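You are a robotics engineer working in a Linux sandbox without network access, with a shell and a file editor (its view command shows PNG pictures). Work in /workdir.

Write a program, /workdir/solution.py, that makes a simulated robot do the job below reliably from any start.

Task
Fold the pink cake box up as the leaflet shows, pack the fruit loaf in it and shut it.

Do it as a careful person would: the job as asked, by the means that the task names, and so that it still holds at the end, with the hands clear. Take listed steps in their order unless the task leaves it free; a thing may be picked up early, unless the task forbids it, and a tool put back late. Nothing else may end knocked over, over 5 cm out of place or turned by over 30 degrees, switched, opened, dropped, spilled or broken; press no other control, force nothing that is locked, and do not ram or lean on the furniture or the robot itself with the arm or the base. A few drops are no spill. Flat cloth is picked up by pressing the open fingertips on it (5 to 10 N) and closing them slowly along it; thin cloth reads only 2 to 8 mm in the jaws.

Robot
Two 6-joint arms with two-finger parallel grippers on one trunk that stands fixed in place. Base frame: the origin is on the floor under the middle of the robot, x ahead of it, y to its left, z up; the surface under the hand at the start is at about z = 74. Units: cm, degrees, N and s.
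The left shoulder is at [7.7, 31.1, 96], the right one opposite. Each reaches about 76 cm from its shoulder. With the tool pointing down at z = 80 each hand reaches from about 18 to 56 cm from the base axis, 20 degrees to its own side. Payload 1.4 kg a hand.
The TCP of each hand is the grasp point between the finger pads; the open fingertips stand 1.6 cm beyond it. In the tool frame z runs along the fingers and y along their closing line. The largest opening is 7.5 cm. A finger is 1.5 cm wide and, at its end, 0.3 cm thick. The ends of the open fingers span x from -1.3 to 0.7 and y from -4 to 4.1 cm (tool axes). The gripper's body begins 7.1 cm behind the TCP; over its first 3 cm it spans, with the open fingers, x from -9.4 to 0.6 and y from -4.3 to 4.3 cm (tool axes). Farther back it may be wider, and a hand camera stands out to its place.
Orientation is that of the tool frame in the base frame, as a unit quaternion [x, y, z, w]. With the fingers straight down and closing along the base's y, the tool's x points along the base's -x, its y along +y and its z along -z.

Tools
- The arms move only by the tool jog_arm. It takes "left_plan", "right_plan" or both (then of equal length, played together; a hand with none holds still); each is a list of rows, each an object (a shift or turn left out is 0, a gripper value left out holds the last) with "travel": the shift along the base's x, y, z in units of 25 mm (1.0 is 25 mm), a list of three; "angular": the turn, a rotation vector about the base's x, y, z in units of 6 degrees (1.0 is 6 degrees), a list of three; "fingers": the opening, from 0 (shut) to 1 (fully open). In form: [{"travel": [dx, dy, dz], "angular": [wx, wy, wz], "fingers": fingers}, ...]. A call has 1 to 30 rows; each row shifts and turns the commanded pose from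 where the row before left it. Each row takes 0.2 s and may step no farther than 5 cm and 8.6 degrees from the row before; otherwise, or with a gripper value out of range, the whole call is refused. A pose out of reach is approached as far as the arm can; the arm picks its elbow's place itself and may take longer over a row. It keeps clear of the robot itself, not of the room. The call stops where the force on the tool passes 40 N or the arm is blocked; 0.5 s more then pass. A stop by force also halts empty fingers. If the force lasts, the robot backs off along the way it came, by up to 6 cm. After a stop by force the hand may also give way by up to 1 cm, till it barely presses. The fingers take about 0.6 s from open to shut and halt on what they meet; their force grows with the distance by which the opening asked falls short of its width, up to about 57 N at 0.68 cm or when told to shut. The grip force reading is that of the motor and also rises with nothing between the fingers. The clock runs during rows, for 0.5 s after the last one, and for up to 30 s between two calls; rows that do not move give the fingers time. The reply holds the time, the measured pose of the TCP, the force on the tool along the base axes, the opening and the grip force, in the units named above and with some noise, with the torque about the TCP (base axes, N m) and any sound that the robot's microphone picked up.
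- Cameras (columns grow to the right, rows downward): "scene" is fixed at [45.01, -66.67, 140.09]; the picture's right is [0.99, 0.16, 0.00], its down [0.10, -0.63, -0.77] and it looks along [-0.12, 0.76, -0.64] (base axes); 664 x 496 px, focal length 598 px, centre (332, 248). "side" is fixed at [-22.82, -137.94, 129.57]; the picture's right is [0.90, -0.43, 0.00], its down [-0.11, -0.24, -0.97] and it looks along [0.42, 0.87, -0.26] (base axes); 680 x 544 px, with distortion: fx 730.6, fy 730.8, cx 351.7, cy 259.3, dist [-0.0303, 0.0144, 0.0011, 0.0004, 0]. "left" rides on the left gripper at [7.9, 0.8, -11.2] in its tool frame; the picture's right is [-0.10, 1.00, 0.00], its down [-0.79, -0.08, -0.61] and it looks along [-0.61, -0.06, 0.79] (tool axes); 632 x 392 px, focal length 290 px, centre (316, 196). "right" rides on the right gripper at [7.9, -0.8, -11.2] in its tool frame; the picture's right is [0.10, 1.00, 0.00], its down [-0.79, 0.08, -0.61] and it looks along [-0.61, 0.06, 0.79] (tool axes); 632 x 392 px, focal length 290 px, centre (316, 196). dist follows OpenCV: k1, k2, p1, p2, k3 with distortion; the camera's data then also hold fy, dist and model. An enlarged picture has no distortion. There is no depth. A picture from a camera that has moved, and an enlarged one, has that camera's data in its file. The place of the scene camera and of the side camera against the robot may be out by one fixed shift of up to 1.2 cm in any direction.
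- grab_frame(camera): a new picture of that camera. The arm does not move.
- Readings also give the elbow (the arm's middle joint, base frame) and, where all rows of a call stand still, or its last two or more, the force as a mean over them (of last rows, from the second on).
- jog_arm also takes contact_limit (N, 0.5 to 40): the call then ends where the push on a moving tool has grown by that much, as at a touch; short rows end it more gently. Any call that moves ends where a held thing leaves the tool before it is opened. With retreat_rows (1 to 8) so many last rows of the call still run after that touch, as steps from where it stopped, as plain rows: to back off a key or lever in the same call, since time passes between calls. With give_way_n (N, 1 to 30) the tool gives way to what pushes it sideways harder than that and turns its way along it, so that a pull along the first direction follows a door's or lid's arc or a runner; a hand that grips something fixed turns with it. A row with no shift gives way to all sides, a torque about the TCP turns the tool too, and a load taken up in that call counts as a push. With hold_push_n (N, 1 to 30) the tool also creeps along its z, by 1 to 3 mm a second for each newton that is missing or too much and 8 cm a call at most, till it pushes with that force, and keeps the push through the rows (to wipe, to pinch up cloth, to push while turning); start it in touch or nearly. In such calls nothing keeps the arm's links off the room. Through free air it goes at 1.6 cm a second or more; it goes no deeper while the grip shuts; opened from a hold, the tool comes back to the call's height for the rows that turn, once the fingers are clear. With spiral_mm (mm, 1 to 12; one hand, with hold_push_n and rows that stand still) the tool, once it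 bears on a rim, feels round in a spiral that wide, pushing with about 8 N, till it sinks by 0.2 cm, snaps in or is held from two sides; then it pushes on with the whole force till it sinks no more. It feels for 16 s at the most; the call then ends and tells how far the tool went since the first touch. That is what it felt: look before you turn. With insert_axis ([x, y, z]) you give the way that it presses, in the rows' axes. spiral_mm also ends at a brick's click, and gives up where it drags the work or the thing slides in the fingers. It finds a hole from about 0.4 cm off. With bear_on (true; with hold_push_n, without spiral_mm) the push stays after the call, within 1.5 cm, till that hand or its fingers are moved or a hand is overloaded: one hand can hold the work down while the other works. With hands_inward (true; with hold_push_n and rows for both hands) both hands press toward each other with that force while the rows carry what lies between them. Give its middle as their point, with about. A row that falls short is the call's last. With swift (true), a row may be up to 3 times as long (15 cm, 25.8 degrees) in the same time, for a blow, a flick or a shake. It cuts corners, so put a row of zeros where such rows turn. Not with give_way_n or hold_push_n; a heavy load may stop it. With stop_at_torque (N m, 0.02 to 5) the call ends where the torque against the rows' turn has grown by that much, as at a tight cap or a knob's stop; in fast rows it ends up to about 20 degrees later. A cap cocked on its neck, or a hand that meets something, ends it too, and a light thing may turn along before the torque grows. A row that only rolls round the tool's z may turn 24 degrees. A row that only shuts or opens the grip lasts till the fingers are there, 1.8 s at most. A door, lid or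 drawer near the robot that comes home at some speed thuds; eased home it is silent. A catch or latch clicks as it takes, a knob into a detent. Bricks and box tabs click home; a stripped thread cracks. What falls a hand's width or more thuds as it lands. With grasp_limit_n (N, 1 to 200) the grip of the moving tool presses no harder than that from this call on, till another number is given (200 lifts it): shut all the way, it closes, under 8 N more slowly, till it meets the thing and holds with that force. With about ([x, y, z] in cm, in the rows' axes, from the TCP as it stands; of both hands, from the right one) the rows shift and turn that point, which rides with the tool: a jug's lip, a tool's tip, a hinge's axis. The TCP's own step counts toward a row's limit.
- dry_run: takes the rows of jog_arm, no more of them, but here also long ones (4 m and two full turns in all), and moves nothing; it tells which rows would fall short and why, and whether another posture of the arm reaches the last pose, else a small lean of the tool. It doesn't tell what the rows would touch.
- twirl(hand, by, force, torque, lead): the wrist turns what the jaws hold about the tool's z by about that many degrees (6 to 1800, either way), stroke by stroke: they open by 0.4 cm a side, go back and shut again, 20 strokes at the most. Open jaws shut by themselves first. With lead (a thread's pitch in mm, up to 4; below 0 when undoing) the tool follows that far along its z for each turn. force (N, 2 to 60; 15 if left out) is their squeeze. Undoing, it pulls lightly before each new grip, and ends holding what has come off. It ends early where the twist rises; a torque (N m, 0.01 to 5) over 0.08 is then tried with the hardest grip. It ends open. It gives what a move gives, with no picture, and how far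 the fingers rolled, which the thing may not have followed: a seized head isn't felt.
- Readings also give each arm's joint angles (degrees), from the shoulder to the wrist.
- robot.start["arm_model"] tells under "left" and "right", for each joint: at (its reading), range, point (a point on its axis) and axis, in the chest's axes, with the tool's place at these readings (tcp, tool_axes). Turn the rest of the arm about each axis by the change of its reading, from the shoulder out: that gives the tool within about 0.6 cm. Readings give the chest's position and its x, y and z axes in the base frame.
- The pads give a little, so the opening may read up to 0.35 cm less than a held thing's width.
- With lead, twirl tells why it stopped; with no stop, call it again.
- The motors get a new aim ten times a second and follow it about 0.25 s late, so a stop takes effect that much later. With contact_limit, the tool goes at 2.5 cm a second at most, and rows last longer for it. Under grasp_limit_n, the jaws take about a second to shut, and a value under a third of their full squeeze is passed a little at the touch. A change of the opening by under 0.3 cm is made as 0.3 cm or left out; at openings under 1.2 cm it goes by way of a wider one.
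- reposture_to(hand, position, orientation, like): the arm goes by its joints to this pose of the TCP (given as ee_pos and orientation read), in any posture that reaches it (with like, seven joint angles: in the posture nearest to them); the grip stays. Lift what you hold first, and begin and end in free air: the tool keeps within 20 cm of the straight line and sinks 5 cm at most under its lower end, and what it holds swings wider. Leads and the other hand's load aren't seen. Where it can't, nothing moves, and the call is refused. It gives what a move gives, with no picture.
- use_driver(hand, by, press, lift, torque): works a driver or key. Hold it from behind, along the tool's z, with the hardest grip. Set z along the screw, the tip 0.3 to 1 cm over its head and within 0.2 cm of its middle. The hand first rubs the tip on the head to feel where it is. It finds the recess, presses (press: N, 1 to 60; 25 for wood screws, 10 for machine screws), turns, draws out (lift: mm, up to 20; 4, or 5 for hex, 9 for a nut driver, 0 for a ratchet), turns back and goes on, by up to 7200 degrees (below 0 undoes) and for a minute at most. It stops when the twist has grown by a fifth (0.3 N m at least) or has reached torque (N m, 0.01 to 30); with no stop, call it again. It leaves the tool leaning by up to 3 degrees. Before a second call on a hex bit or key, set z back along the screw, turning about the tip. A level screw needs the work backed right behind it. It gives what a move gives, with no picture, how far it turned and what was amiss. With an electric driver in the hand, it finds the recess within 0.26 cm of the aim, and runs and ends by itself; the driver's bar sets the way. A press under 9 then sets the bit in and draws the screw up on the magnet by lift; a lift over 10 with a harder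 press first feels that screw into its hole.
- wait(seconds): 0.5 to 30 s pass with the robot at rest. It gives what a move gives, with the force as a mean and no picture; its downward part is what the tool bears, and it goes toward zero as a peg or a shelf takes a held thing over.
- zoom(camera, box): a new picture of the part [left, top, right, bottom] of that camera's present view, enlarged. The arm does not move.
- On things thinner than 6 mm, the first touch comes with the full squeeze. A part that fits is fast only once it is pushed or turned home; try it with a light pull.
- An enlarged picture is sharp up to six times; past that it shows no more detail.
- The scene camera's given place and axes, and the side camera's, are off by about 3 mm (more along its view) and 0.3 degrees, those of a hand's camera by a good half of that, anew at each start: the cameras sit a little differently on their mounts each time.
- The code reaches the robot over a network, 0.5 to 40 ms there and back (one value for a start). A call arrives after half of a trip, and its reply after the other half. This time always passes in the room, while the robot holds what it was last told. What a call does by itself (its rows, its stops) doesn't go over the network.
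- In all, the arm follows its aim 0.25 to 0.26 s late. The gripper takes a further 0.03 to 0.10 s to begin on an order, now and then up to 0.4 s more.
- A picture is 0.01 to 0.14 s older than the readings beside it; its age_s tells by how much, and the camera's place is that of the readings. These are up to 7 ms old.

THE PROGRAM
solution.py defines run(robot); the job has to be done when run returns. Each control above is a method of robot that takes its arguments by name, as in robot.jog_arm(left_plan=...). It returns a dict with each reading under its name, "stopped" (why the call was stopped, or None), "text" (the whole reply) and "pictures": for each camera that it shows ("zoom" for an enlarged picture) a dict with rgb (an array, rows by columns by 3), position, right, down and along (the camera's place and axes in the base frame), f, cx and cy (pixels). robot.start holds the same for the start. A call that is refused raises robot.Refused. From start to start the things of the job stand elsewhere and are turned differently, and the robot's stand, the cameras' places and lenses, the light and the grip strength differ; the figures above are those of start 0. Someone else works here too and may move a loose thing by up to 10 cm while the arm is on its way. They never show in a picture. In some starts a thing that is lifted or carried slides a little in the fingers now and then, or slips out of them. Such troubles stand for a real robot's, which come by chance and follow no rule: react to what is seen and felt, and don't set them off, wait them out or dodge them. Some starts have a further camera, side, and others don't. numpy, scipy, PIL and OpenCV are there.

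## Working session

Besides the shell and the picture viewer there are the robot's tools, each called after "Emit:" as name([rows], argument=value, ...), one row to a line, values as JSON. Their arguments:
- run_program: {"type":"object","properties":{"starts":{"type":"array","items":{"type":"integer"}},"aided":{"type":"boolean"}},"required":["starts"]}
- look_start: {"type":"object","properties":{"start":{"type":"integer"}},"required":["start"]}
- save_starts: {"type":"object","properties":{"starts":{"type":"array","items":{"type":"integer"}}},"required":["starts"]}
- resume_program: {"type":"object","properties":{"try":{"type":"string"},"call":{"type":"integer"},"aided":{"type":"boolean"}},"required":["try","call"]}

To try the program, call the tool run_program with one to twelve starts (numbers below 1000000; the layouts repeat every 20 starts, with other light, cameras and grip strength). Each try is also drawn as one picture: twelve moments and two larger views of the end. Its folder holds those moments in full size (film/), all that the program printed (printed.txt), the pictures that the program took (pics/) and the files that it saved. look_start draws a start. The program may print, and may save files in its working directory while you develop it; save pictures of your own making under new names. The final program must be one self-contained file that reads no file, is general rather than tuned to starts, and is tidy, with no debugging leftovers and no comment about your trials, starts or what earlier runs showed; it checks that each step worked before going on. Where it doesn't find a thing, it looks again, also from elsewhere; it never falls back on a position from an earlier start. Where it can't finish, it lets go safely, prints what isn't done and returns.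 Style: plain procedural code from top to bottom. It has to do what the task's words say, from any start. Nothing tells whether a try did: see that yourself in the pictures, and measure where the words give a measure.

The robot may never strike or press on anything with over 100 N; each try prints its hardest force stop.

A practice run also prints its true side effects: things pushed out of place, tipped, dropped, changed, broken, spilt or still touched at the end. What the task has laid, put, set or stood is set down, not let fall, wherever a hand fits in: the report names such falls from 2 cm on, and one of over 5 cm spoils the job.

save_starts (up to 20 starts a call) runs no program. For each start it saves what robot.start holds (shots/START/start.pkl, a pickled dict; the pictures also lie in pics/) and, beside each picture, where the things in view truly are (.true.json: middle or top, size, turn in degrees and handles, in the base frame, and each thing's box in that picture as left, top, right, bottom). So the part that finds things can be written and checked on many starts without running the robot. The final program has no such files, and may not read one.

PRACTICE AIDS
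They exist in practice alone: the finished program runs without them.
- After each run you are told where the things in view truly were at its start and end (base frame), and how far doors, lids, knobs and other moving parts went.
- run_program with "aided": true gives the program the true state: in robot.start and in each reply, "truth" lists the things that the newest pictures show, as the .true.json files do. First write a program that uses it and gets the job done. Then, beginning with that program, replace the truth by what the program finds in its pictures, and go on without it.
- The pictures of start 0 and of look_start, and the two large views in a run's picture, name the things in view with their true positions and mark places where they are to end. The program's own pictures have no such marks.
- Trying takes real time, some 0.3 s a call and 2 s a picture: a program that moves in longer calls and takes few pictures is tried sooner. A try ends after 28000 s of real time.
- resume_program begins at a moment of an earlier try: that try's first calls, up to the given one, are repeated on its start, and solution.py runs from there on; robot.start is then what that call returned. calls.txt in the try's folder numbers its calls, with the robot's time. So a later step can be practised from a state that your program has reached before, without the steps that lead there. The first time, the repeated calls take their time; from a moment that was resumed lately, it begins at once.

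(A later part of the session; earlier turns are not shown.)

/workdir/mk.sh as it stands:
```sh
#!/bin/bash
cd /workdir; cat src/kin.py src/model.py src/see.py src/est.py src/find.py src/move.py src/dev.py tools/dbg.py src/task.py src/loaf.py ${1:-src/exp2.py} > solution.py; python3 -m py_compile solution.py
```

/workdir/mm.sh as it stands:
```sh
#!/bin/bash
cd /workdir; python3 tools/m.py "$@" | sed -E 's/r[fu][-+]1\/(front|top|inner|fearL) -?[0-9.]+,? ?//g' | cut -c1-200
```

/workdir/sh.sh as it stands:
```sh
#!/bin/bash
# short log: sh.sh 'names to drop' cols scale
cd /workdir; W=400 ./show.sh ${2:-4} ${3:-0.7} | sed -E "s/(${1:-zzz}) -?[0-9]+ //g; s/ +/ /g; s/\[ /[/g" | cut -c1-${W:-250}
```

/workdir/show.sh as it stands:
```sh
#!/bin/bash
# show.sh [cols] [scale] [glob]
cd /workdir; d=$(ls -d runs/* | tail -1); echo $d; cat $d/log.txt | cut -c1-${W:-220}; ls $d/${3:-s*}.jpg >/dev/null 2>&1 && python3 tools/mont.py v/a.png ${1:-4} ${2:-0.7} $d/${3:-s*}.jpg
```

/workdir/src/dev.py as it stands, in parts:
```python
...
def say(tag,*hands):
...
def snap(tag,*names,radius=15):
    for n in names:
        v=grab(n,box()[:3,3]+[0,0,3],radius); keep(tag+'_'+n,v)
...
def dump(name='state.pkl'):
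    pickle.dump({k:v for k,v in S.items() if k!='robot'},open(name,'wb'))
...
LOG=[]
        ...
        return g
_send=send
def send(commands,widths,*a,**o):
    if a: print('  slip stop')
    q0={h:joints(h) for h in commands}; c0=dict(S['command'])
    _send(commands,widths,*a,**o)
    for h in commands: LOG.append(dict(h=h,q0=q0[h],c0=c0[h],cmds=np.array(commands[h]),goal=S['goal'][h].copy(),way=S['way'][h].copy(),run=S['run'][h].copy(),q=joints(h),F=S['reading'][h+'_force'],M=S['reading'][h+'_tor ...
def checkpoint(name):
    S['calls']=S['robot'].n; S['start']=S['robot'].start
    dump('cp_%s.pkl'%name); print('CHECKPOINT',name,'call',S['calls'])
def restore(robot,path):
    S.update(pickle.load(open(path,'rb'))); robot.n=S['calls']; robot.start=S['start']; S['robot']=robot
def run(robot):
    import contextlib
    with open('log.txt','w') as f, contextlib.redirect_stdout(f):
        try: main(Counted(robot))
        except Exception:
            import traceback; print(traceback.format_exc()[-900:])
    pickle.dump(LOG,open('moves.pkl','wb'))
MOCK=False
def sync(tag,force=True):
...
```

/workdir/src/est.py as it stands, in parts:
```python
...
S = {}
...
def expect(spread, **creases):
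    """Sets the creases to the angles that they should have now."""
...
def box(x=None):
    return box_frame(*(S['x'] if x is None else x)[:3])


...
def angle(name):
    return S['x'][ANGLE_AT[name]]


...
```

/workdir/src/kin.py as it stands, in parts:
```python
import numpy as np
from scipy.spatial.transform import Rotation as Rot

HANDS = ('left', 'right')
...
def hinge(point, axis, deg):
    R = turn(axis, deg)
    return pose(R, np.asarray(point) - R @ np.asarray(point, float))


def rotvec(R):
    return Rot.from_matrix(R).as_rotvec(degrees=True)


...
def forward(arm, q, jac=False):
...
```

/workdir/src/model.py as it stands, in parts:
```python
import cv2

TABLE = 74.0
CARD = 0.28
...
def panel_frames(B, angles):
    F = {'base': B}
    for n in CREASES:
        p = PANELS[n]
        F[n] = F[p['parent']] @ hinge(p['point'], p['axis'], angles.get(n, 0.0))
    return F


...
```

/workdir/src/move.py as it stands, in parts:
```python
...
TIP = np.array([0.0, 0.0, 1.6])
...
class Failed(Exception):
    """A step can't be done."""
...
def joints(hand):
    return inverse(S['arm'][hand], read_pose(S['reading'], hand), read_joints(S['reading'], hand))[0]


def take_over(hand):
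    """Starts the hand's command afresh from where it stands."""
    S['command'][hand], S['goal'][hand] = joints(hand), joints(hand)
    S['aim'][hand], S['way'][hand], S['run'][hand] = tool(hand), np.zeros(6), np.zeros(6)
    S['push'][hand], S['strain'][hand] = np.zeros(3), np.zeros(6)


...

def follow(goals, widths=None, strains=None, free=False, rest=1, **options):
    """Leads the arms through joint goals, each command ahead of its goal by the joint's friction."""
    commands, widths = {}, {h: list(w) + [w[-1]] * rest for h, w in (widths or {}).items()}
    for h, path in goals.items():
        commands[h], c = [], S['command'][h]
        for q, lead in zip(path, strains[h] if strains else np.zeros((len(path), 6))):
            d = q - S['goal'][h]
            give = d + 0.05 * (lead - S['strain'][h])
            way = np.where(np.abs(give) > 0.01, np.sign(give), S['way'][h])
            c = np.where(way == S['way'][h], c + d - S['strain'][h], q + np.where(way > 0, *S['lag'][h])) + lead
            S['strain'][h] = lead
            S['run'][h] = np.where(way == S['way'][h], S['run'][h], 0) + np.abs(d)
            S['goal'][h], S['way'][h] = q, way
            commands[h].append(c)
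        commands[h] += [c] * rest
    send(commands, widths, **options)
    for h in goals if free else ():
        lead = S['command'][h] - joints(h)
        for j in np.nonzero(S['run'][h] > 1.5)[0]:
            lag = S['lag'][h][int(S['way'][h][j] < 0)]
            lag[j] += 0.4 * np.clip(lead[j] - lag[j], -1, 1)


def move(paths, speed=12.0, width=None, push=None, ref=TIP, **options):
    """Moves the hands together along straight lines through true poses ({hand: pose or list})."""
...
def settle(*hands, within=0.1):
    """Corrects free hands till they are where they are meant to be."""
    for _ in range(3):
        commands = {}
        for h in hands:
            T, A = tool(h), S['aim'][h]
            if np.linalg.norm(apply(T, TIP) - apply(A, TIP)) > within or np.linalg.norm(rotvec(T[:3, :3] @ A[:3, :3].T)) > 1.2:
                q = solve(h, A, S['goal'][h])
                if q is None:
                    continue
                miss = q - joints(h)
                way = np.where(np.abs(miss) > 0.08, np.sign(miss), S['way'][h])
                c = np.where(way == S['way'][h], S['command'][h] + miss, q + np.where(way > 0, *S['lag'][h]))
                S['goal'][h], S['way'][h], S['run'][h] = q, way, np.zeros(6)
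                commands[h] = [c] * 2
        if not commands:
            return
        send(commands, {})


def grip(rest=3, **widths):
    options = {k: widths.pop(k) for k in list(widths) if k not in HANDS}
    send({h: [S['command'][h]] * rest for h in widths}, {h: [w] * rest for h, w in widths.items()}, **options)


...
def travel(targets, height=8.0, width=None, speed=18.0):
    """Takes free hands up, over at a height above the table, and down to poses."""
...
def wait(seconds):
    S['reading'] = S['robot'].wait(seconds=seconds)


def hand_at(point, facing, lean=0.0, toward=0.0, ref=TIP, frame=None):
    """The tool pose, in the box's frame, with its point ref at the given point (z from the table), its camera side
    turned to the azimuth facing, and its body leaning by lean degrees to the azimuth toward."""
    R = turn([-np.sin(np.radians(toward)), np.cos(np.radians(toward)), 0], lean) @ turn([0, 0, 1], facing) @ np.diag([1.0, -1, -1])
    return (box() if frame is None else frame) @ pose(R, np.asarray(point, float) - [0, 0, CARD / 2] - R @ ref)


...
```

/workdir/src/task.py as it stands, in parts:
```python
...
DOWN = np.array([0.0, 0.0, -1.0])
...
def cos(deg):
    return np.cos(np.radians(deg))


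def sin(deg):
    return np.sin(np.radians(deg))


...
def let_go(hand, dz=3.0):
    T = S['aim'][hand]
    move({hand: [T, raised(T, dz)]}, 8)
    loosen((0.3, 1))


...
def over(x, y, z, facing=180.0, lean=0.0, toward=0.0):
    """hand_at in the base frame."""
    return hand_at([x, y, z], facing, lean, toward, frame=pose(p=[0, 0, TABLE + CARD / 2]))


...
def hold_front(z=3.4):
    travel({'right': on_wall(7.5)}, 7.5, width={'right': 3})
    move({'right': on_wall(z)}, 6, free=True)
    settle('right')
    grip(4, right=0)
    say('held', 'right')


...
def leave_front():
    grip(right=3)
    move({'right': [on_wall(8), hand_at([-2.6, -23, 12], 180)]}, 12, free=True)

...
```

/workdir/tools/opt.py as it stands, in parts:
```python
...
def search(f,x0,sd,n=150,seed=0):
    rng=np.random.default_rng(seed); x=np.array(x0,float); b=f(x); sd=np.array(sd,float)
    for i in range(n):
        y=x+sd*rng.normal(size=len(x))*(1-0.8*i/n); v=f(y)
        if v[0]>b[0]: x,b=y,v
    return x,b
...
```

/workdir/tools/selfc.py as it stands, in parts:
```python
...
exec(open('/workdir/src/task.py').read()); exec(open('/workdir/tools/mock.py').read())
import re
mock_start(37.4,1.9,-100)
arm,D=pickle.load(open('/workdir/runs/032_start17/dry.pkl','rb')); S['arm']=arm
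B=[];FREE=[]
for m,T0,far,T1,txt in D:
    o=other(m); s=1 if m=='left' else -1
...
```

```bash
cd /workdir; python3 - <<'E'
s=open('src/move.py').read()
a=s.index('def send('); b=s.index('def follow(')
new='''def rows_between(hand, start, end, count=None):
    """The equal rows from one joint command to another; as few as the step limits allow unless a count is given."""
    A, B = forward(S['arm'][hand], start), forward(S['arm'][hand], end)
    shift, spin = B[:3, 3] - A[:3, 3], rotvec(B[:3, :3] @ A[:3, :3].T)
    n = count or int(max(np.linalg.norm(shift) / 4.8, np.linalg.norm(spin) / 8.4)) + 1
    return [{'travel': (shift / n / 2.5).tolist(), 'angular': (spin / n / 6).tolist()} for _ in range(n)]


def send(commands, widths, **options):
    """Plays joint commands ({hand: list}) and finger openings ({hand: list}) as rows.
    The robot stops whenever card or cake leaves a grip; then the rest is played and the caller checks the grip."""
    count, done, slips = len(next(iter(commands.values()))), 0, 0
    commands = {h: commands.get(h, [S['command'][h]] * count) for h in HANDS}
    while done < count:
        rows, steps, last = {h: [] for h in HANDS}, [], dict(S['command'])
        for i in range(done, count):
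            n = max(len(rows_between(h, last[h], commands[h][i])) for h in HANDS)
            if steps and len(steps) + n > 30:
                break
            for h in HANDS:
                fingers = {'fingers': float(np.clip(widths[h][i] / 7.5, 0, 1))} if h in widths else {}
                rows[h] += [{**row, **fingers} for row in rows_between(h, last[h], commands[h][i], n)]
                last[h] = commands[h][i]
            steps += [i] * n
        r = S['reading'] = S['robot'].jog_arm(left_plan=rows['left'], right_plan=rows['right'], **options)
        S['clicks'] += sum(line.count('click') for line in r['text'].splitlines() if line.startswith('heard'))
        trouble = r['stopped'] or next((k + ': ' + str(r[k]) for k in r if 'out of reach' in k), None)
        if not trouble:
            S['command'], done = last, steps[-1] + 1
        elif 'left the tool' in trouble and slips < 6:
            row = re.search(r'row (\\d+)', trouble)
            S['command'], slips = {h: joints(h) for h in HANDS}, slips + 1
            done = steps[min(int(row[1]), len(steps)) - 1 if row else -1]
        else:
            for h in HANDS:
                take_over(h)
            raise Failed(trouble)
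    S['width'].update({h: w[-1] for h, w in widths.items()})


'''
s=s[:a]+new+s[b:]
open('src/move.py','w').write(s)
import re
for f in ('src/task.py','src/exp2.py'):
    t=open(f).read(); t=re.sub(r',\s*slips=\d','',t); open(f,'w').write(t)
t=open('src/kin.py').read().replace('import numpy as np\n','import re\n\nimport cv2\nimport numpy as np\n'); open('src/kin.py','w').write(t)
t=open('src/model.py').read().replace('import cv2\n',''); open('src/model.py','w').write(t)
t=open('src/dev.py').read(); a=t.index('_send=send'); b=t.index('def checkpoint'); t=t[:a]+t[b:]; t=t.replace("    pickle.dump(LOG,open('moves.pkl','wb'))\n",""); open('src/dev.py','w').write(t)
E
cat > src/exp2.py <<'E'
def on_flap(lid, flap, r, slant, gap=0.0):
    """The left hand round the corner of lid and flap: its pose and opening with one fingertip on the flap, r from the crease,
    and the other a gap off the lid. The fingers slant against the lid, whose angle is reckoned from lying flat open."""
    F = panel_frames(box(), dict(back=min(lid, 90), lid=max(lid - 90, 0)))['lid']
    z = CARD / 2 * (1 - cos(flap)) + r * sin(flap)
    width = z / cos(slant) + gap
    ref = TIP + [0.6, -width / 2, 0]
    T = hand_at([-1.4, 19.8 + r * cos(flap) + CARD / 2 * sin(flap), z], 180, 90 + slant, 90, ref, F)
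    return T @ hinge(ref, [0, 1, 0], -20), width

def shut_lid():
    L, f = angle('back') + angle('lid'), angle('flap')
    T, width = on_flap(L, f - 45, 4.2, 22, 3)
    travel({'left': T}, 18, width={'left': width})
    say('before', 'left'); snap('before', 'left')
    hold_front()
    def go(lid, flap, r, slant, gap, force, speed=4):
        T, width = on_flap(lid, flap, r, slant, gap)
        push = box()[:3, 1:3] @ (-force * np.array([cos(lid), sin(lid)]) if lid < 90 else [-1, -force])
        move({'left': T}, speed, width={'left': width}, push={'left': push})
        expect(3, back=min(lid, 90), lid=max(lid - 90, 0), flap=flap); say('go%d/%d' % (lid, flap), 'left'); snap('p%d_%d' % (lid,flap), 'side')
    for step in ((L, f - 4, 3.1, 24, 2.5, 0), (56, 78, 3.1, 26, 2, 2.5), (66, 95, 3.1, 28, 0.8, 5.5), (68, 118, 3.1, 26, 0, 7), (70, 140, 3.1, 16, 0, 5), (72, 162, 3.1, 6, 0, 3)):
        go(*step)
    checkpoint('squeezed')
    leave_front()
    travel({'right': over(36, -32, 14)}, 12)
    say('left alone', 'left')
    for step in ((90, 162, 3.1, 6, 0, 5), (107, 162, 3.1, 6, 0, 6), (122, 158, 3.1, 14, 0, 6), (130, 135, 3.1, 28, 0, 5), (140, 120, 3.1, 38, 0, 5), (150, 113, 3.1, 46, 0, 5), (157, 110, 3.1, 52, 0, 5)):
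        go(*step)
    checkpoint('entered')
    def on_lid(lid, s, slant):
        F = panel_frames(box(), dict(back=90, lid=lid - 90))['lid']
        ref = TIP + [0.6, 7.5 / 2, 0]
        return hand_at([-1.4, 10.46 + s, 0], 180, 90 + slant, 90, ref, F) @ hinge(ref, [0, 1, 0], -20)
    move({'left': on_lid(159, 4.6, 69)}, 4, width={'left': 7.5}, push={'left': 7 * DOWN})
    expect(3, lid=69, flap=100); say('opened', 'left'); snap('opened', 'side')
    move({'left': [on_lid(170, 4.6, 85), on_lid(181, 4.6, 98)]}, 3, push={'left': 14 * DOWN})
    expect(3, lid=90, flap=90); say('down', 'left'); snap('down', 'side')
    checkpoint('down')
    wait(8)
    let_go('left', 6)
    say('shut', 'left'); snap('shut', 'side')

def main(robot):
    if MOCK:
        expect(1,sideR=89,sideL=89,fearR=90,fearL=90,front=90,top=90,inner=90,bearL=90,bearR=90,back=43,wingL=92,wingR=92,flap=62); travel({'left':hand_at([3, 21, 20], 170, 25, 120),'right':over(36,-15,12)})
    else:
        restore(robot,'/workdir/runs/055_start17/cp_packed.pkl')
    shut_lid()
E
./mm.sh 39 -3.4 -14 2>&1 | grep -v '^ ' | tail -22; ./mk.sh
```

```text
before       t8  | 
held         t12  | 
go43/58      t14  | lf-1/flap -0.0, 
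go56/78      t16  | lf-1/flap 0.0, 
go66/95      t17  | lf-1/flap 0.0, 
go68/118     t18  | lf+1/lid 0.1, lf-1/flap 0.1, 
go70/140     t20  | lf+1/lid 0.1, lf-1/flap 0.1, 
go72/162     t21  | lf+1/lid -0.1, lf-1/flap -0.1, 
left alone   t26  | lf+1/lid -0.1, lf-1/flap -0.1
go90/162     t28  | lf+1/lid -0.1, lf-1/flap -0.1
go107/162    t30  | lf+1/lid -0.1, lf-1/flap -0.1
go122/158    t31  | lf+1/lid 0.0, lf-1/flap 0.0
go130/135    t32  | lf+1/lid 0.1, lf-1/flap 0.1
go140/120    t33  | lf+1/lid -0.1, lf-1/flap -0.1
go150/113    t34  | lf+1/lid 0.0, lf-1/flap 0.1
go157/110    t35  | lf+1/lid -0.0, lf-1/flap -0.0
opened       t37  | lf+1/lid 0.0
down         t38  | lf+1/lid -0.1
shut         t48  | 
```

Emit:
resume_program(try="055_start17", call=307, aided=true)

```text
start 17: the program ran to its end; ended at 619 s after 48 calls; force stops 0; side effects: cake box lid is still touched; picture: runs/056_start17/film.png
truly, at the start (base frame, cm): pink cake box middle [37.4, 1.9, 74.1], turned -100.0 degrees; fruit loaf middle [40.1, -21.6, 75.5], turned -105.0 degrees; pink cake box inside top [37.5, 1.9, 74.3], turned -100.0 degrees; pink cake box right side middle [35.6, -8.2, 74.1], turned to -0.0 degrees (shut 90.0, open 0.0); pink cake box right back ear middle [43.2, -9.6, 74.1], turned to 0.0 degrees (shut 90.0, open 0.0); pink cake box right front ear middle [27.9, -6.8, 74.1], turned to -0.0 degrees (shut 90.0, open 0.0); pink cake box right lid wing middle [50.9, -9.6, 74.1], turned to 0.0 degrees (shut 90.0, open 0.0); cake box leaflet middle [65.9, 44.6, 87.3], turned -92.0 degrees; pink cake box back wall middle [45.1, 0.5, 74.1], turned to -0.0 degrees (shut 90.0, open 0.0); pink cake box front wall middle [29.7, 3.3, 74.1], turned to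 -0.0 degrees (shut 90.0, open 0.0); pink cake box lid middle [52.3, -0.7, 74.1], turned to -0.0 degrees (shut 90.0, open 0.0); pink cake box wall top middle [26.7, 3.8, 74.1], turned to -0.0 degrees (shut 90.0, open 0.0); pink cake box inner wall middle [23.8, 4.4, 74.1], turned to -0.0 degrees (shut 90.0, open 0.0); pink cake box lid flap middle [59.0, -1.9, 74.1], turned to -0.0 degrees (shut 90.0, open 0.0); pink cake box left front ear middle [31.6, 13.4, 74.1], turned to -0.0 degrees (shut 90.0, open 0.0); pink cake box left side middle [39.2, 12.1, 74.1], turned to -0.0 degrees (shut 90.0, open 0.0)
truly, at the end (base frame, cm): pink cake box middle [38.8, -3.9, 74.1], turned -12.0 degrees; fruit loaf middle [39.0, -3.6, 75.8], turned 167.0 degrees; pink cake box lid flap middle [38.5, -5.2, 84.4], turned to 99.9 degrees (shut 90.0, open 0.0); pink cake box lid middle [39.4, -0.8, 82.7], turned to 56.2 degrees (shut 90.0, open 0.0); pink cake box wall top middle [37.8, -8.7, 79.5], turned to 89.4 degrees (shut 90.0, open 0.0); pink cake box left lid wing middle [32.1, -0.7, 81.7], turned to 91.8 degrees (shut 90.0, open 0.0); pink cake box inner wall middle [37.8, -8.3, 76.8], turned to 89.9 degrees (shut 90.0, open 0.0); pink cake box front wall middle [37.7, -9.0, 76.8], turned to 89.5 degrees (shut 90.0, open 0.0); pink cake box right lid wing middle [46.1, -3.7, 81.7], turned to 92.8 degrees (shut 90.0, open 0.0); pink cake box left side middle [31.3, -2.3, 76.8], turned to 90.0 degrees (shut 90.0, open 0.0); pink cake box left back ear middle [35.2, 1.7, 76.8], turned to 90.8 degrees (shut 90.0, open 0.0); pink cake box back wall middle [40.0, 1.7, 76.7], turned to 76.7 degrees (shut 90.0, open 0.0); pink cake box right side middle [46.3, -5.5, 76.8], turned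 to 90.0 degrees (shut 90.0, open 0.0); pink cake box right back ear middle [44.4, -0.2, 76.8], turned to 89.9 degrees (shut 90.0, open 0.0)
truly, parts that move: pink cake box right side turns from 90 (shut) to 0 (open) degrees: -0 at the start, -0 to 90 on the way, 90 at the end; pink cake box right back ear turns from 90 (shut) to 0 (open) degrees: 0 at the start, 0 to 94.6 on the way, 89.9 at the end; pink cake box right front ear turns from 90 (shut) to 0 (open) degrees: -0 at the start, -0 to 89.6 on the way, 89.6 at the end; pink cake box right lid wing turns from 90 (shut) to 0 (open) degrees: 0 at the start, 0 to 92.9 on the way, 92.8 at the end; pink cake box back wall turns from 90 (shut) to 0 (open) degrees: -0 at the start, -0 to 90.6 on the way, 76.7 at the end; pink cake box front wall turns from 90 (shut) to 0 (open) degrees: -0 at the start, -0 to 89.8 on the way, 89.5 at the end; pink cake box lid turns from 90 (shut) to 0 (open) degrees: -0 at the start, -0 to 95.1 on the way, 56.2 at the end; pink cake box wall top turns from 90 (shut) to 0 (open) degrees: -0 at the start, -0 to 90.2 on the way, 89.4 at the end
```

```bash
cd /workdir; ./sh.sh 'fear.|side.|front|top|inner' 6 0.45
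```

```text
runs/056_start17
before t571 back 43 bearL 102 bearR 92 flap 62 lid 1 wingL 92 wingR 93 | box [39.0, -3.4, 74.1] -14.0 tilt 0 | l tip [-0.8 19. 11.89] off [0.04 0.13 -0.08] rot 0.6 F [0.41 0.41 2.4 ] w 4.30
held t579 back 43 bearL 102 bearR 92 flap 62 wingL 92 wingR 93 | box [39.0, -3.2, 74.2] -14.0 tilt 0 | r tip [-2.51 -4.85 3.39] off [0.09 -0.1 -0.01] rot 0.7 F [-2.32 -1.83 0.5 ] w 0.88
go43/57 t581 back 43 bearL 102 bearR 92 flap 62 wingL 92 wingR 93 | box [39.0, -3.2, 74.2] -14.0 tilt 0 | l tip [-0.74 16.43 10.8 ] off [0.09 0.1 -0.08] rot 0.4 F [-0.18 1.5 2.4 ] w 5.47
go56/78 t582 back 58 bearL 102 bearR 92 flap 75 lid 2 wingL 92 wingR 93 | box [39.0, -3.2, 74.2] -14.0 tilt 0 | l tip [-0.9 12.72 11.99] off [-0.06 -0.12 -0.34] rot 0.4 F [3.94 2.35 0.8 ] w 5.47
go66/95 t584 back 66 bearL 102 bearR 92 flap 103 lid 6 wingL 92 wingR 93 | box [39.0, -3.2, 74.1] -14.0 tilt 0 | l tip [-0.91 9.71 12.37] off [-0.08 -0.05 -0.66] rot 0.7 F [0.33 1.53 0.2 ] w 4.51
go68/118 t586 back 64 bearL 102 bearR 92 flap 128 lid 6 wingL 92 wingR 93 | box [39.0, -3.2, 74.1] -14.0 tilt 0 | l tip [-1.09 8.72 11.52] off [-0.25 -0.07 -0.94] rot 1.9 F [-0.13 1.31 0.3 ] w 3.30
go70/140 t587 back 66 bearL 102 bearR 92 flap 147 lid 4 wingL 92 wingR 93 | box [39.0, -3.2, 74.1] -14.0 tilt 0 | l tip [-1.17 8.5 11.11] off [-0.34 0.03 -0.84] rot 1.1 F [0.5 1.68 -1.3 ] w 2.32
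go72/162 t588 back 70 bearL 102 bearR 92 flap 167 lid 3 wingL 92 wingR 93 | box [39.0, -3.2, 74.1] -14.0 tilt 0 | l tip [-1.26 8.43 10.79] off [-0.43 0.04 -0.8 ] rot 1.3 F [-4.15 0.49 1.2 ] w 1.10
CHECKPOINT squeezed call 330
left alone t595 back 69 bearL 102 bearR 92 flap 167 lid 3 wingL 92 wingR 93 | box [39.0, -3.2, 74.1] -14.0 tilt 0 | l tip [-1.3 8.57 10.7 ] off [-0.46 0.18 -0.88] rot 1.7 F [-3.21 0.83 0.6 ] w 1.10
go90/162 t597 back 88 bearL 102 bearR 92 flap 167 lid 5 wingL 92 wingR 93 | box [39.0, -3.2, 74.1] -14.0 tilt 0 | l tip [-1.26 4.74 11.08] off [-0.42 0.04 -0.95] rot 1.7 F [-4.16 2.55 1.7 ] w 1.10
go107/162 t598 back 91 bearL 102 bearR 93 flap 168 lid 18 wingL 92 wingR 93 | box [39.0, -3.2, 74.1] -14.0 tilt 0 | l tip [-1.27 3.01 10.52] off [-0.44 0.21 -1.09] rot 1.8 F [-4.83 5.17 2.4 ] w 1.10
go122/158 t600 back 91 bearL 102 bearR 93 flap 163 lid 34 wingL 92 wingR 93 | box [39.0, -3.2, 74.1] -14.0 tilt 0 | l tip [-1.24 1.51 9.62] off [-0.4 0.27 -1.1 ] rot 1.8 F [-4.01 6.82 1.9 ] w 1.46
go130/135 t602 back 91 bearL 102 bearR 94 flap 150 lid 38 wingL 92 wingR 93 | box [38.9, -3.5, 74.1] -13.0 tilt 0 | l tip [-1.39 0.7 9. ] off [-0.56 0.65 -1.01] rot 2.9 F [4.66 -1.7 1.4 ] w 2.62
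go140/120 t603 back 91 bearL 102 bearR 94 flap 137 lid 40 wingL 92 wingR 93 | box [38.9, -3.5, 74.1] -13.0 tilt 0 | l tip [-1.45 0.06 8.48] off [-0.62 0.99 -0.52] rot 2.8 F [-4.95 5.65 3.4 ] w 3.70
go150/113 t604 back 91 bearL 102 bearR 94 flap 124 lid 62 wingL 92 wingR 93 | box [38.9, -3.5, 74.1] -13.0 tilt 0 | l tip [-1.36 -1.11 7.09] off [-0.53 0.27 -0.7 ] rot 2.3 F [-4.32 5.19 3.8 ] w 4.43
go157/110 t605 back 91 bearL 102 bearR 94 flap 113 lid 71 wingL 92 wingR 93 | box [38.9, -3.5, 74.1] -13.0 tilt 0 | l tip [-1.34 -1.52 6.29] off [-0.51 -0.15 -0.57] rot 1.7 F [-4.75 4.05 2.8 ] w 5.06
CHECKPOINT entered call 348
opened t607 back 90 bearL 92 bearR 92 flap 101 lid 75 wingL 92 wingR 93 | box [38.7, -3.8, 74.1] -12.0 tilt 0 | l tip [-1.51 -1.64 6.16] off [-0.67 1.2 -1.27] rot 4.0 F [5.93 -3.44 3.5 ] w 7.50
down t608 back 90 bearL 92 bearR 92 flap 100 lid 95 wingL 92 wingR 93 | box [38.7, -3.8, 74.1] -12.0 tilt 0 | l tip [-1.57 -1.57 5.49] off [-0.73 1.58 -0.68] rot 5.3 F [3.53 -2.92 13.1 ] w 7.49
CHECKPOINT down call 352
shut t619 back 77 bearL 91 bearR 90 flap 100 lid 56 wingL 92 wingR 93 | box [38.8, -3.9, 74.1] -12.0 tilt 0 | l tip [-0.67 -3.07 11.77] off [0.16 0.08 -0.4 ] rot 1.0 F [-0.87 -0.63 -2.6 ] w 7.50
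```

View /workdir/v/a.png

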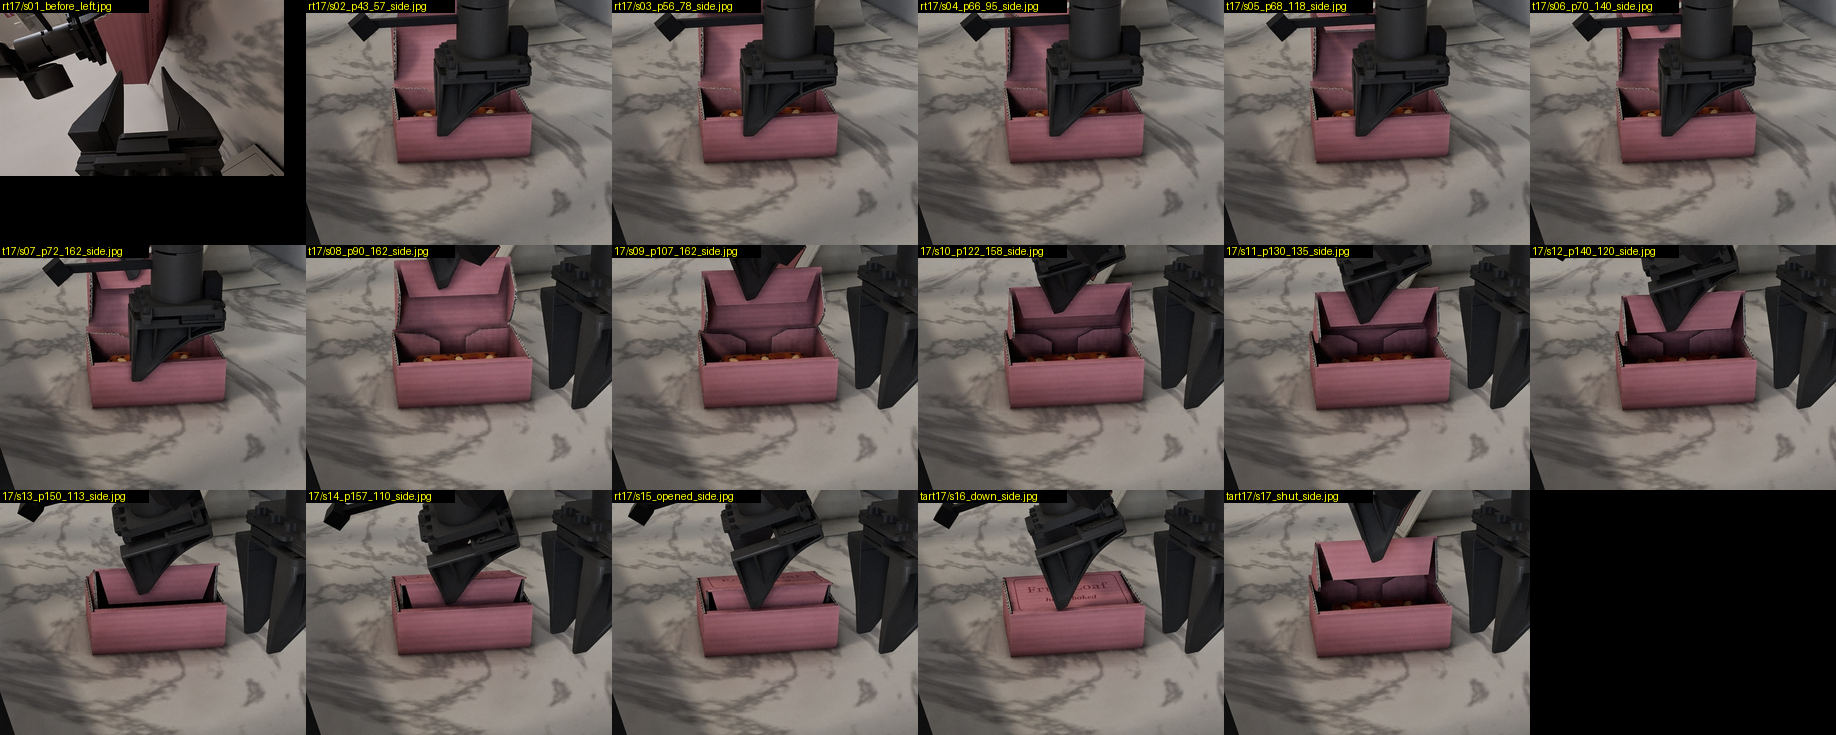

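```bash
cd /workdir
python3 - <<'E'
import cv2,glob,numpy as np
fs=sorted(glob.glob('runs/056_start17/s1[1267]_*'))
ims=[cv2.resize(cv2.imread(f)[100:400,150:550],None,fx=2,fy=2,interpolation=cv2.INTER_CUBIC) for f in fs]
ims=[cv2.convertScaleAbs(i,alpha=1.7) for i in ims]
cv2.imwrite('v/a.png',np.vstack([np.hstack(ims[:2]),np.hstack(ims[2:])]))
E
```

```text
(no output)
```

View /workdir/v/a.png

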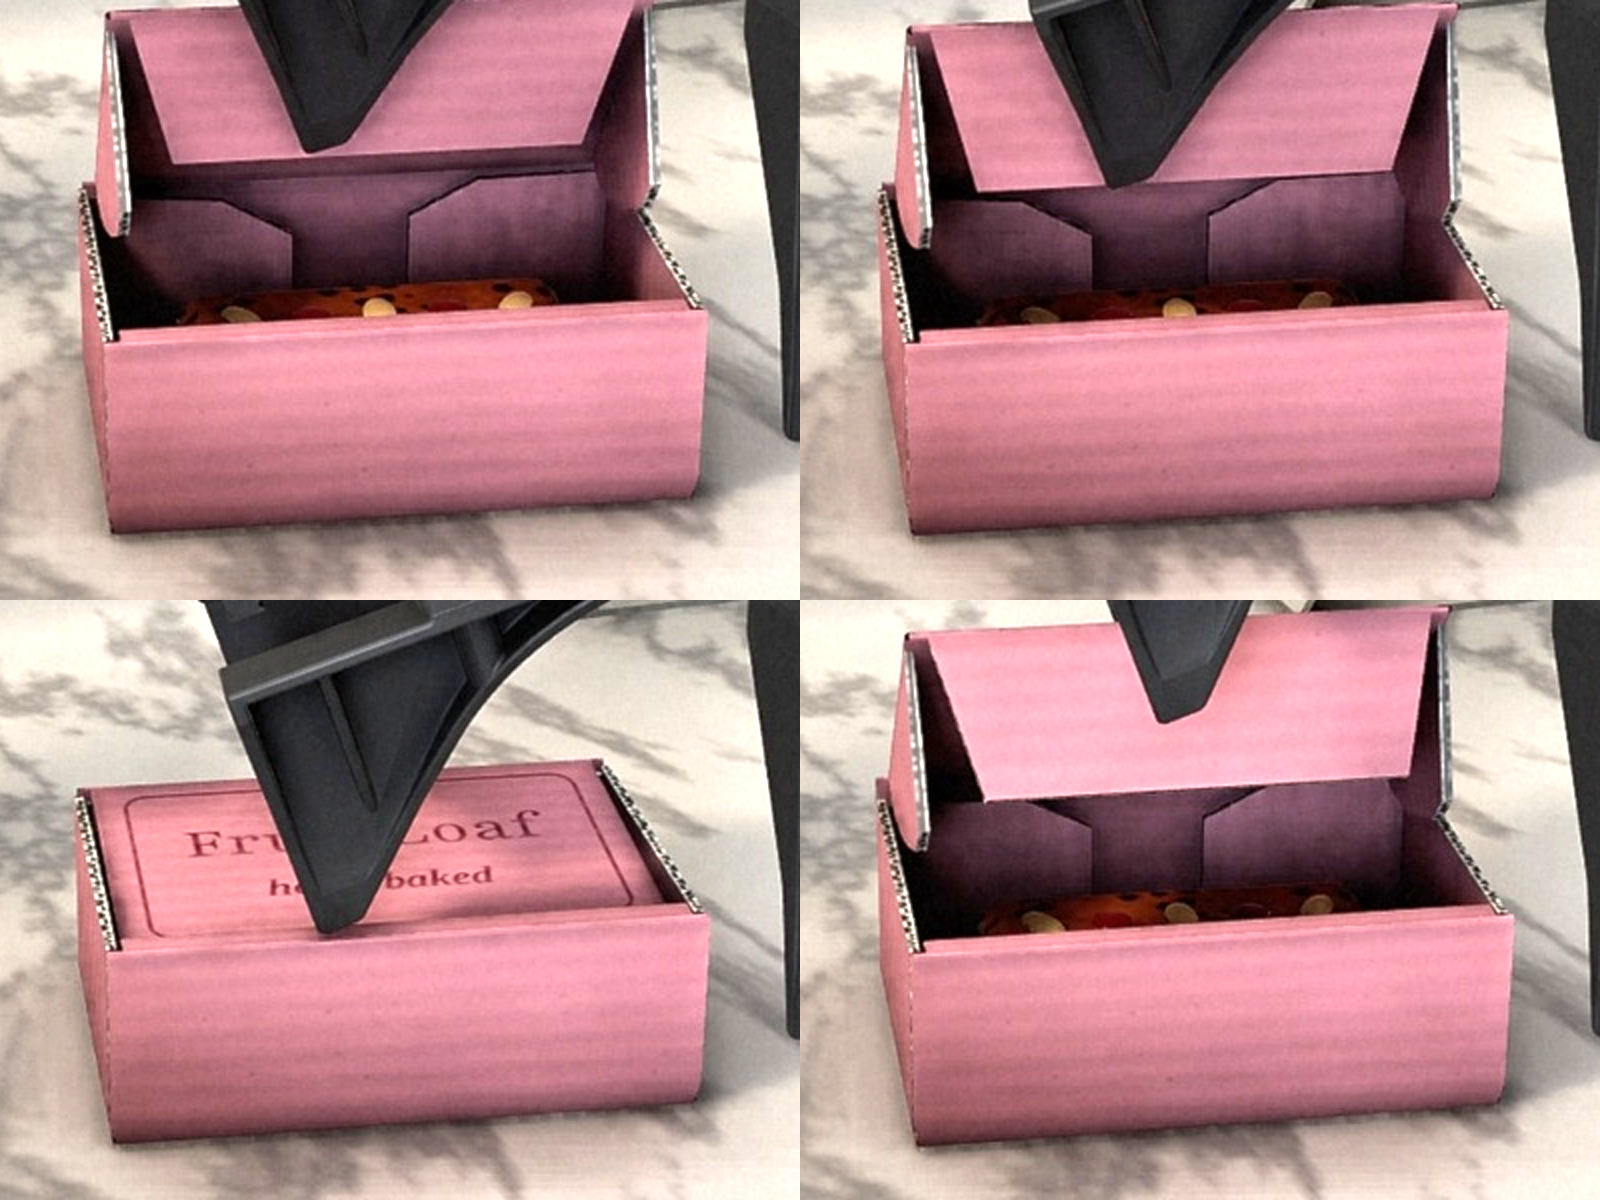

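```bash
cd /workdir; python3 - <<'E'
s=open('src/exp2.py').read()
a=s.index("    for step in ((L, f - 4"); b=s.index("    checkpoint('entered')")
s=s[:a]+"""    for step in ((L, f - 4, 3.1, 24, 2.5, 0), (56, 78, 3.1, 26, 2, 1.7), (66, 92, 3.1, 30, 0.8, 3), (75, 98, 3.1, 32, 0.3, 3.3)):
        go(*step)
    leave_front()
    travel({'right': over(36, -32, 14)}, 12)
    say('left alone', 'left')
    for step in ((92, 100, 3.1, 32, 0, 3.5), (107, 100, 3.1, 33, 0, 3.5), (122, 102, 3.1, 35, 0, 3.5), (140, 106, 3.1, 42, 0, 3.5), (150, 109, 3.1, 48, 0, 3.3), (158, 106, 3.1, 53, 0, 3.3)):
        go(*step)
"""+s[b:]
s=s.replace("push={'left': 7 * DOWN})","push={'left': 5 * DOWN}, ref=TIP + [0.6, 3.75, 0])").replace("push={'left': 14 * DOWN})","push={'left': 10 * DOWN}, ref=TIP + [0.6, 3.75, 0])")
s=s.replace("    let_go('left', 6)\n","    let_go('left', 9)\n    say('off', 'left')\n    wait(20)\n")
s=s.replace("; snap('p%d_%d' % (lid,flap), 'side')","\n        if lid > 135: snap('p%d_%d' % (lid,flap), 'side')")
open('src/exp2.py','w').write(s)
E
./mm.sh 39 -3.4 -14 2>&1 | grep -v '^ ' | tail -22 | awk -F'|' '{print $1}' | tr '\n' ';'; ./mk.sh
```

```text
before       t8  ;held         t12  ;go43/58      t14  ;go56/78      t16  ;go66/92      t17  ;go75/98      t19  ;left alone   t24  ;go92/100     t26  ;go107/100    t27  ;go122/102    t29  ;go140/106    t30  ;go150/109    t31  ;go158/106    t32  ;opened       t34  ;down         t35  ;off          t46  ;shut         t66  ;
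```

Emit:
resume_program(try="055_start17", call=307, aided=true)

```text
start 17: the program ran to its end; ended at 636 s after 36 calls; force stops 0; side effects: cake box flap is still touched; picture: runs/057_start17/film.png
truly, at the start (base frame, cm): pink cake box middle [37.4, 1.9, 74.1], turned -100.0 degrees; fruit loaf middle [40.1, -21.6, 75.5], turned -105.0 degrees; pink cake box inside top [37.5, 1.9, 74.3], turned -100.0 degrees; pink cake box right side middle [35.6, -8.2, 74.1], turned to -0.0 degrees (shut 90.0, open 0.0); pink cake box right back ear middle [43.2, -9.6, 74.1], turned to 0.0 degrees (shut 90.0, open 0.0); pink cake box right front ear middle [27.9, -6.8, 74.1], turned to -0.0 degrees (shut 90.0, open 0.0); pink cake box right lid wing middle [50.9, -9.6, 74.1], turned to 0.0 degrees (shut 90.0, open 0.0); cake box leaflet middle [65.9, 44.6, 87.3], turned -92.0 degrees; pink cake box back wall middle [45.1, 0.5, 74.1], turned to -0.0 degrees (shut 90.0, open 0.0); pink cake box front wall middle [29.7, 3.3, 74.1], turned to -0.0 degrees (shut 90.0, open 0.0); pink cake box lid middle [52.3, -0.7, 74.1], turned to -0.0 degrees (shut 90.0, open 0.0); pink cake box wall top middle [26.7, 3.8, 74.1], turned to -0.0 degrees (shut 90.0, open 0.0); pink cake box inner wall middle [23.8, 4.4, 74.1], turned to -0.0 degrees (shut 90.0, open 0.0); pink cake box lid flap middle [59.0, -1.9, 74.1], turned to -0.0 degrees (shut 90.0, open 0.0); pink cake box left front ear middle [31.6, 13.4, 74.1], turned to -0.0 degrees (shut 90.0, open 0.0); pink cake box left side middle [39.2, 12.1, 74.1], turned to -0.0 degrees (shut 90.0, open 0.0)
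truly, at the end (base frame, cm): pink cake box middle [39.0, -3.3, 74.1], turned -14.0 degrees; fruit loaf middle [39.2, -3.2, 75.8], turned 165.0 degrees; pink cake box inside top [39.1, -3.1, 74.3], turned -14.0 degrees; pink cake box lid flap middle [39.6, -1.1, 87.8], turned to 50.1 degrees (shut 90.0, open 0.0); pink cake box wall top middle [37.8, -8.0, 79.5], turned to 89.0 degrees (shut 90.0, open 0.0); pink cake box lid middle [40.6, 2.7, 82.9], turned to 55.3 degrees (shut 90.0, open 0.0); pink cake box left lid wing middle [33.2, 2.8, 82.4], turned to 91.8 degrees (shut 90.0, open 0.0); pink cake box inner wall middle [37.9, -7.6, 76.8], turned to 90.2 degrees (shut 90.0, open 0.0); pink cake box front wall middle [37.7, -8.3, 76.8], turned to 89.5 degrees (shut 90.0, open 0.0); pink cake box right lid wing middle [47.0, -0.7, 82.4], turned to 92.8 degrees (shut 90.0, open 0.0); pink cake box left side middle [31.6, -1.4, 76.8], turned to 89.4 degrees (shut 90.0, open 0.0); pink cake box left back ear middle [35.6, 2.4, 76.8], turned to 92.9 degrees (shut 90.0, open 0.0); pink cake box right side middle [46.5, -5.2, 76.8], turned to 89.4 degrees (shut 90.0, open 0.0); pink cake box right back ear middle [44.8, 0.1, 76.8], turned to 92.3 degrees (shut 90.0, open 0.0); pink cake box back wall middle [40.7, 3.1, 76.4], turned to 57.5 degrees (shut 90.0, open 0.0)
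truly, parts that move: pink cake box right side turns from 90 (shut) to 0 (open) degrees: -0 at the start, -0 to 89.4 on the way, 89.4 at the end; pink cake box right back ear turns from 90 (shut) to 0 (open) degrees: 0 at the start, 0 to 92.5 on the way, 92.3 at the end; pink cake box right front ear turns from 90 (shut) to 0 (open) degrees: -0 at the start, -0 to 89.6 on the way, 89.6 at the end; pink cake box right lid wing turns from 90 (shut) to 0 (open) degrees: 0 at the start, 0 to 92.9 on the way, 92.8 at the end; pink cake box back wall turns from 90 (shut) to 0 (open) degrees: -0 at the start, -0 to 90.6 on the way, 57.5 at the end; pink cake box front wall turns from 90 (shut) to 0 (open) degrees: -0 at the start, -0 to 89.5 on the way, 89.5 at the end; pink cake box lid turns from 90 (shut) to 0 (open) degrees: -0 at the start, -0 to 85.1 on the way, 55.3 at the end; pink cake box wall top turns from 90 (shut) to 0 (open) degrees: -0 at the start, -0 to 90.1 on the way, 89 at the end
```

```bash
cd /workdir; ./sh.sh 'fear.|side.|front|top|inner' 4 0.6
```

```text
runs/057_start17
before t571 back 43 bearL 102 bearR 92 flap 62 lid 1 wingL 92 wingR 93 | box [39.0, -3.4, 74.1] -14.0 tilt 0 | l tip [-0.86 19.08 11.88] off [-0.03 0.2 -0.1 ] rot 0.7 F [-1.43 -0.47 2.2 ] w 4.30
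held t579 back 43 bearL 102 bearR 92 flap 62 wingL 92 wingR 93 | box [39.0, -3.2, 74.2] -15.0 tilt 0 | r tip [-2.39 -4.8 3.52] off [0.21 -0.05 0.12] rot 0.3 F [0.79 1.75 0.6 ] w 0.88
go43/57 t581 back 43 bearL 102 bearR 92 flap 62 wingL 92 wingR 93 | box [39.1, -3.2, 74.2] -15.0 tilt 0 | l tip [-0.78 16.46 10.87] off [0.05 0.14 -0.01] rot 0.3 F [-0.44 1.33 1.4 ] w 5.47
go56/78 t582 back 58 bearL 102 bearR 92 flap 71 lid 2 wingL 92 wingR 93 | box [39.0, -3.2, 74.2] -14.0 tilt 0 | l tip [-0.79 12.67 12.3 ] off [0.05 -0.17 -0.04] rot 0.6 F [4.59 3.44 -1.1 ] w 5.47
go66/92 t584 back 67 bearL 102 bearR 92 flap 88 lid 5 wingL 92 wingR 93 | box [39.0, -3.3, 74.2] -14.0 tilt 0 | l tip [-0.79 9.61 12.9 ] off [0.05 -0.18 -0.2 ] rot 0.5 F [3.43 3.15 0.5 ] w 4.70
go75/98 t586 back 74 bearL 102 bearR 92 flap 95 lid 6 wingL 92 wingR 93 | box [39.0, -3.3, 74.2] -14.0 tilt 0 | l tip [-0.83 7.4 13.26] off [0.01 -0.03 -0.19] rot 0.3 F [-0.47 1.43 -0.4 ] w 4.13
left alone t592 back 74 bearL 102 bearR 92 flap 95 lid 6 wingL 92 wingR 93 | box [39.0, -3.3, 74.1] -14.0 tilt 0 | l tip [-0.85 7.43 13.26] off [-0.01 0. -0.18] rot 0.5 F [0.77 0.61 -0.4 ] w 4.13
go92/100 t594 back 90 bearL 102 bearR 92 flap 94 lid 9 wingL 92 wingR 93 | box [39.0, -3.3, 74.1] -14.0 tilt 0 | l tip [-0.9 3.09 13.22] off [-0.06 -0.42 -0.29] rot 0.6 F [-4.54 1.21 1.2 ] w 3.82
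go107/100 t596 back 90 bearL 102 bearR 92 flap 94 lid 21 wingL 92 wingR 93 | box [39.0, -3.3, 74.1] -14.0 tilt 0 | l tip [-0.93 0.99 12.49] off [-0.1 -0.5 -0.28] rot 0.8 F [-4.28 3.04 1.8 ] w 3.82
go122/102 t597 back 90 bearL 102 bearR 92 flap 87 lid 40 wingL 92 wingR 93 | box [39.0, -3.3, 74.1] -14.0 tilt 0 | l tip [-1.02 -1.05 10.99] off [-0.18 -0.88 -0.43] rot 1.3 F [-4.67 2.94 0.4 ] w 3.82
go140/106 t598 back 90 bearL 102 bearR 92 flap 74 lid 61 wingL 92 wingR 93 | box [39.0, -3.3, 74.1] -14.0 tilt 0 | l tip [-1.01 -2.62 8.67] off [-0.17 -1.31 -0.51] rot 2.6 F [-4.87 3.3 1.6 ] w 4.14
go150/109 t600 back 90 bearL 102 bearR 92 flap 71 lid 71 wingL 92 wingR 93 | box [39.0, -3.3, 74.1] -14.0 tilt 0 | l tip [-1. -2.74 7.32] off [-0.16 -1.31 -0.47] rot 2.5 F [-5.94 3.85 1.3 ] w 4.69
go158/106 t601 back 89 bearL 102 bearR 92 flap 66 lid 77 wingL 92 wingR 93 | box [39.0, -3.3, 74.1] -14.0 tilt 0 | l tip [-0.98 -2.79 6.51] off [-0.15 -1.3 -0.24] rot 2.7 F [-6.33 4.99 2.9 ] w 5.30
CHECKPOINT entered call 335
opened t602 back 89 bearL 96 bearR 92 flap 55 lid 81 wingL 92 wingR 93 | box [39.0, -3.3, 74.1] -14.0 tilt 0 | l tip [-1.27 -2.7 6.52] off [-0.43 0.14 -0.92] rot 1.8 F [4.92 -4.73 2. ] w 7.49
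down t604 back 90 bearL 96 bearR 92 flap 32 lid 85 wingL 92 wingR 93 | box [39.0, -3.3, 74.1] -14.0 tilt 0 | l tip [-1.33 -2.83 6.34] off [-0.5 0.32 0.17] rot 2.0 F [2.88 -3.6 11.4 ] w 7.49
CHECKPOINT down call 339
off t615 back 60 bearL 93 bearR 92 flap 50 lid 56 wingL 92 wingR 93 | box [39.0, -3.3, 74.1] -14.0 tilt 0 | l tip [-0.68 -3.32 14.95] off [0.15 -0.17 -0.22] rot 0.7 F [-0.51 -0.44 -2. ] w 7.49
shut t636 back 58 bearL 93 bearR 92 flap 50 lid 55 wingL 92 wingR 93 | box [39.0, -3.3, 74.1] -14.0 tilt 0 | l tip [-0.57 -3.26 15.38] off [0.27 -0.11 0.21] rot 0.6 F [1.17 -0.53 -2.3 ] w 7.49
```

```bash
cd /workdir; python3 - <<'E'
s=open('src/move.py').read()
s=s.replace("S['command'][h] + miss, q + np.where(way > 0, *S['lag'][h]))","S['command'][h] + miss, q + np.where(way > 0, *S['lag'][h]) + S['strain'][h])")
open('src/move.py','w').write(s)
s=open('src/exp2.py').read()
s=s.replace("(-force * np.array([cos(lid), sin(lid)]) if lid < 90 else [-1, -force])","(-force * np.array([cos(min(lid, 118)), sin(min(lid, 118))]))")
s=s.replace("push={'left': push})\n","push={'left': push})\n        if lid > 130:\n            say('pre', 'left'); settle('left', within=0.2)\n")
s=s.replace("(140, 106, 3.1, 42, 0, 3.5), (150, 109, 3.1, 48, 0, 3.3), (158, 106, 3.1, 53, 0, 3.3)","(140, 106, 3.1, 42, 0, 3.3), (149, 110, 3.1, 48, 0, 3.0), (158, 108, 3.1, 53, 0, 3.0)")
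open('src/exp2.py','w').write(s)
E
./mk.sh
```

```text
(no output)
```

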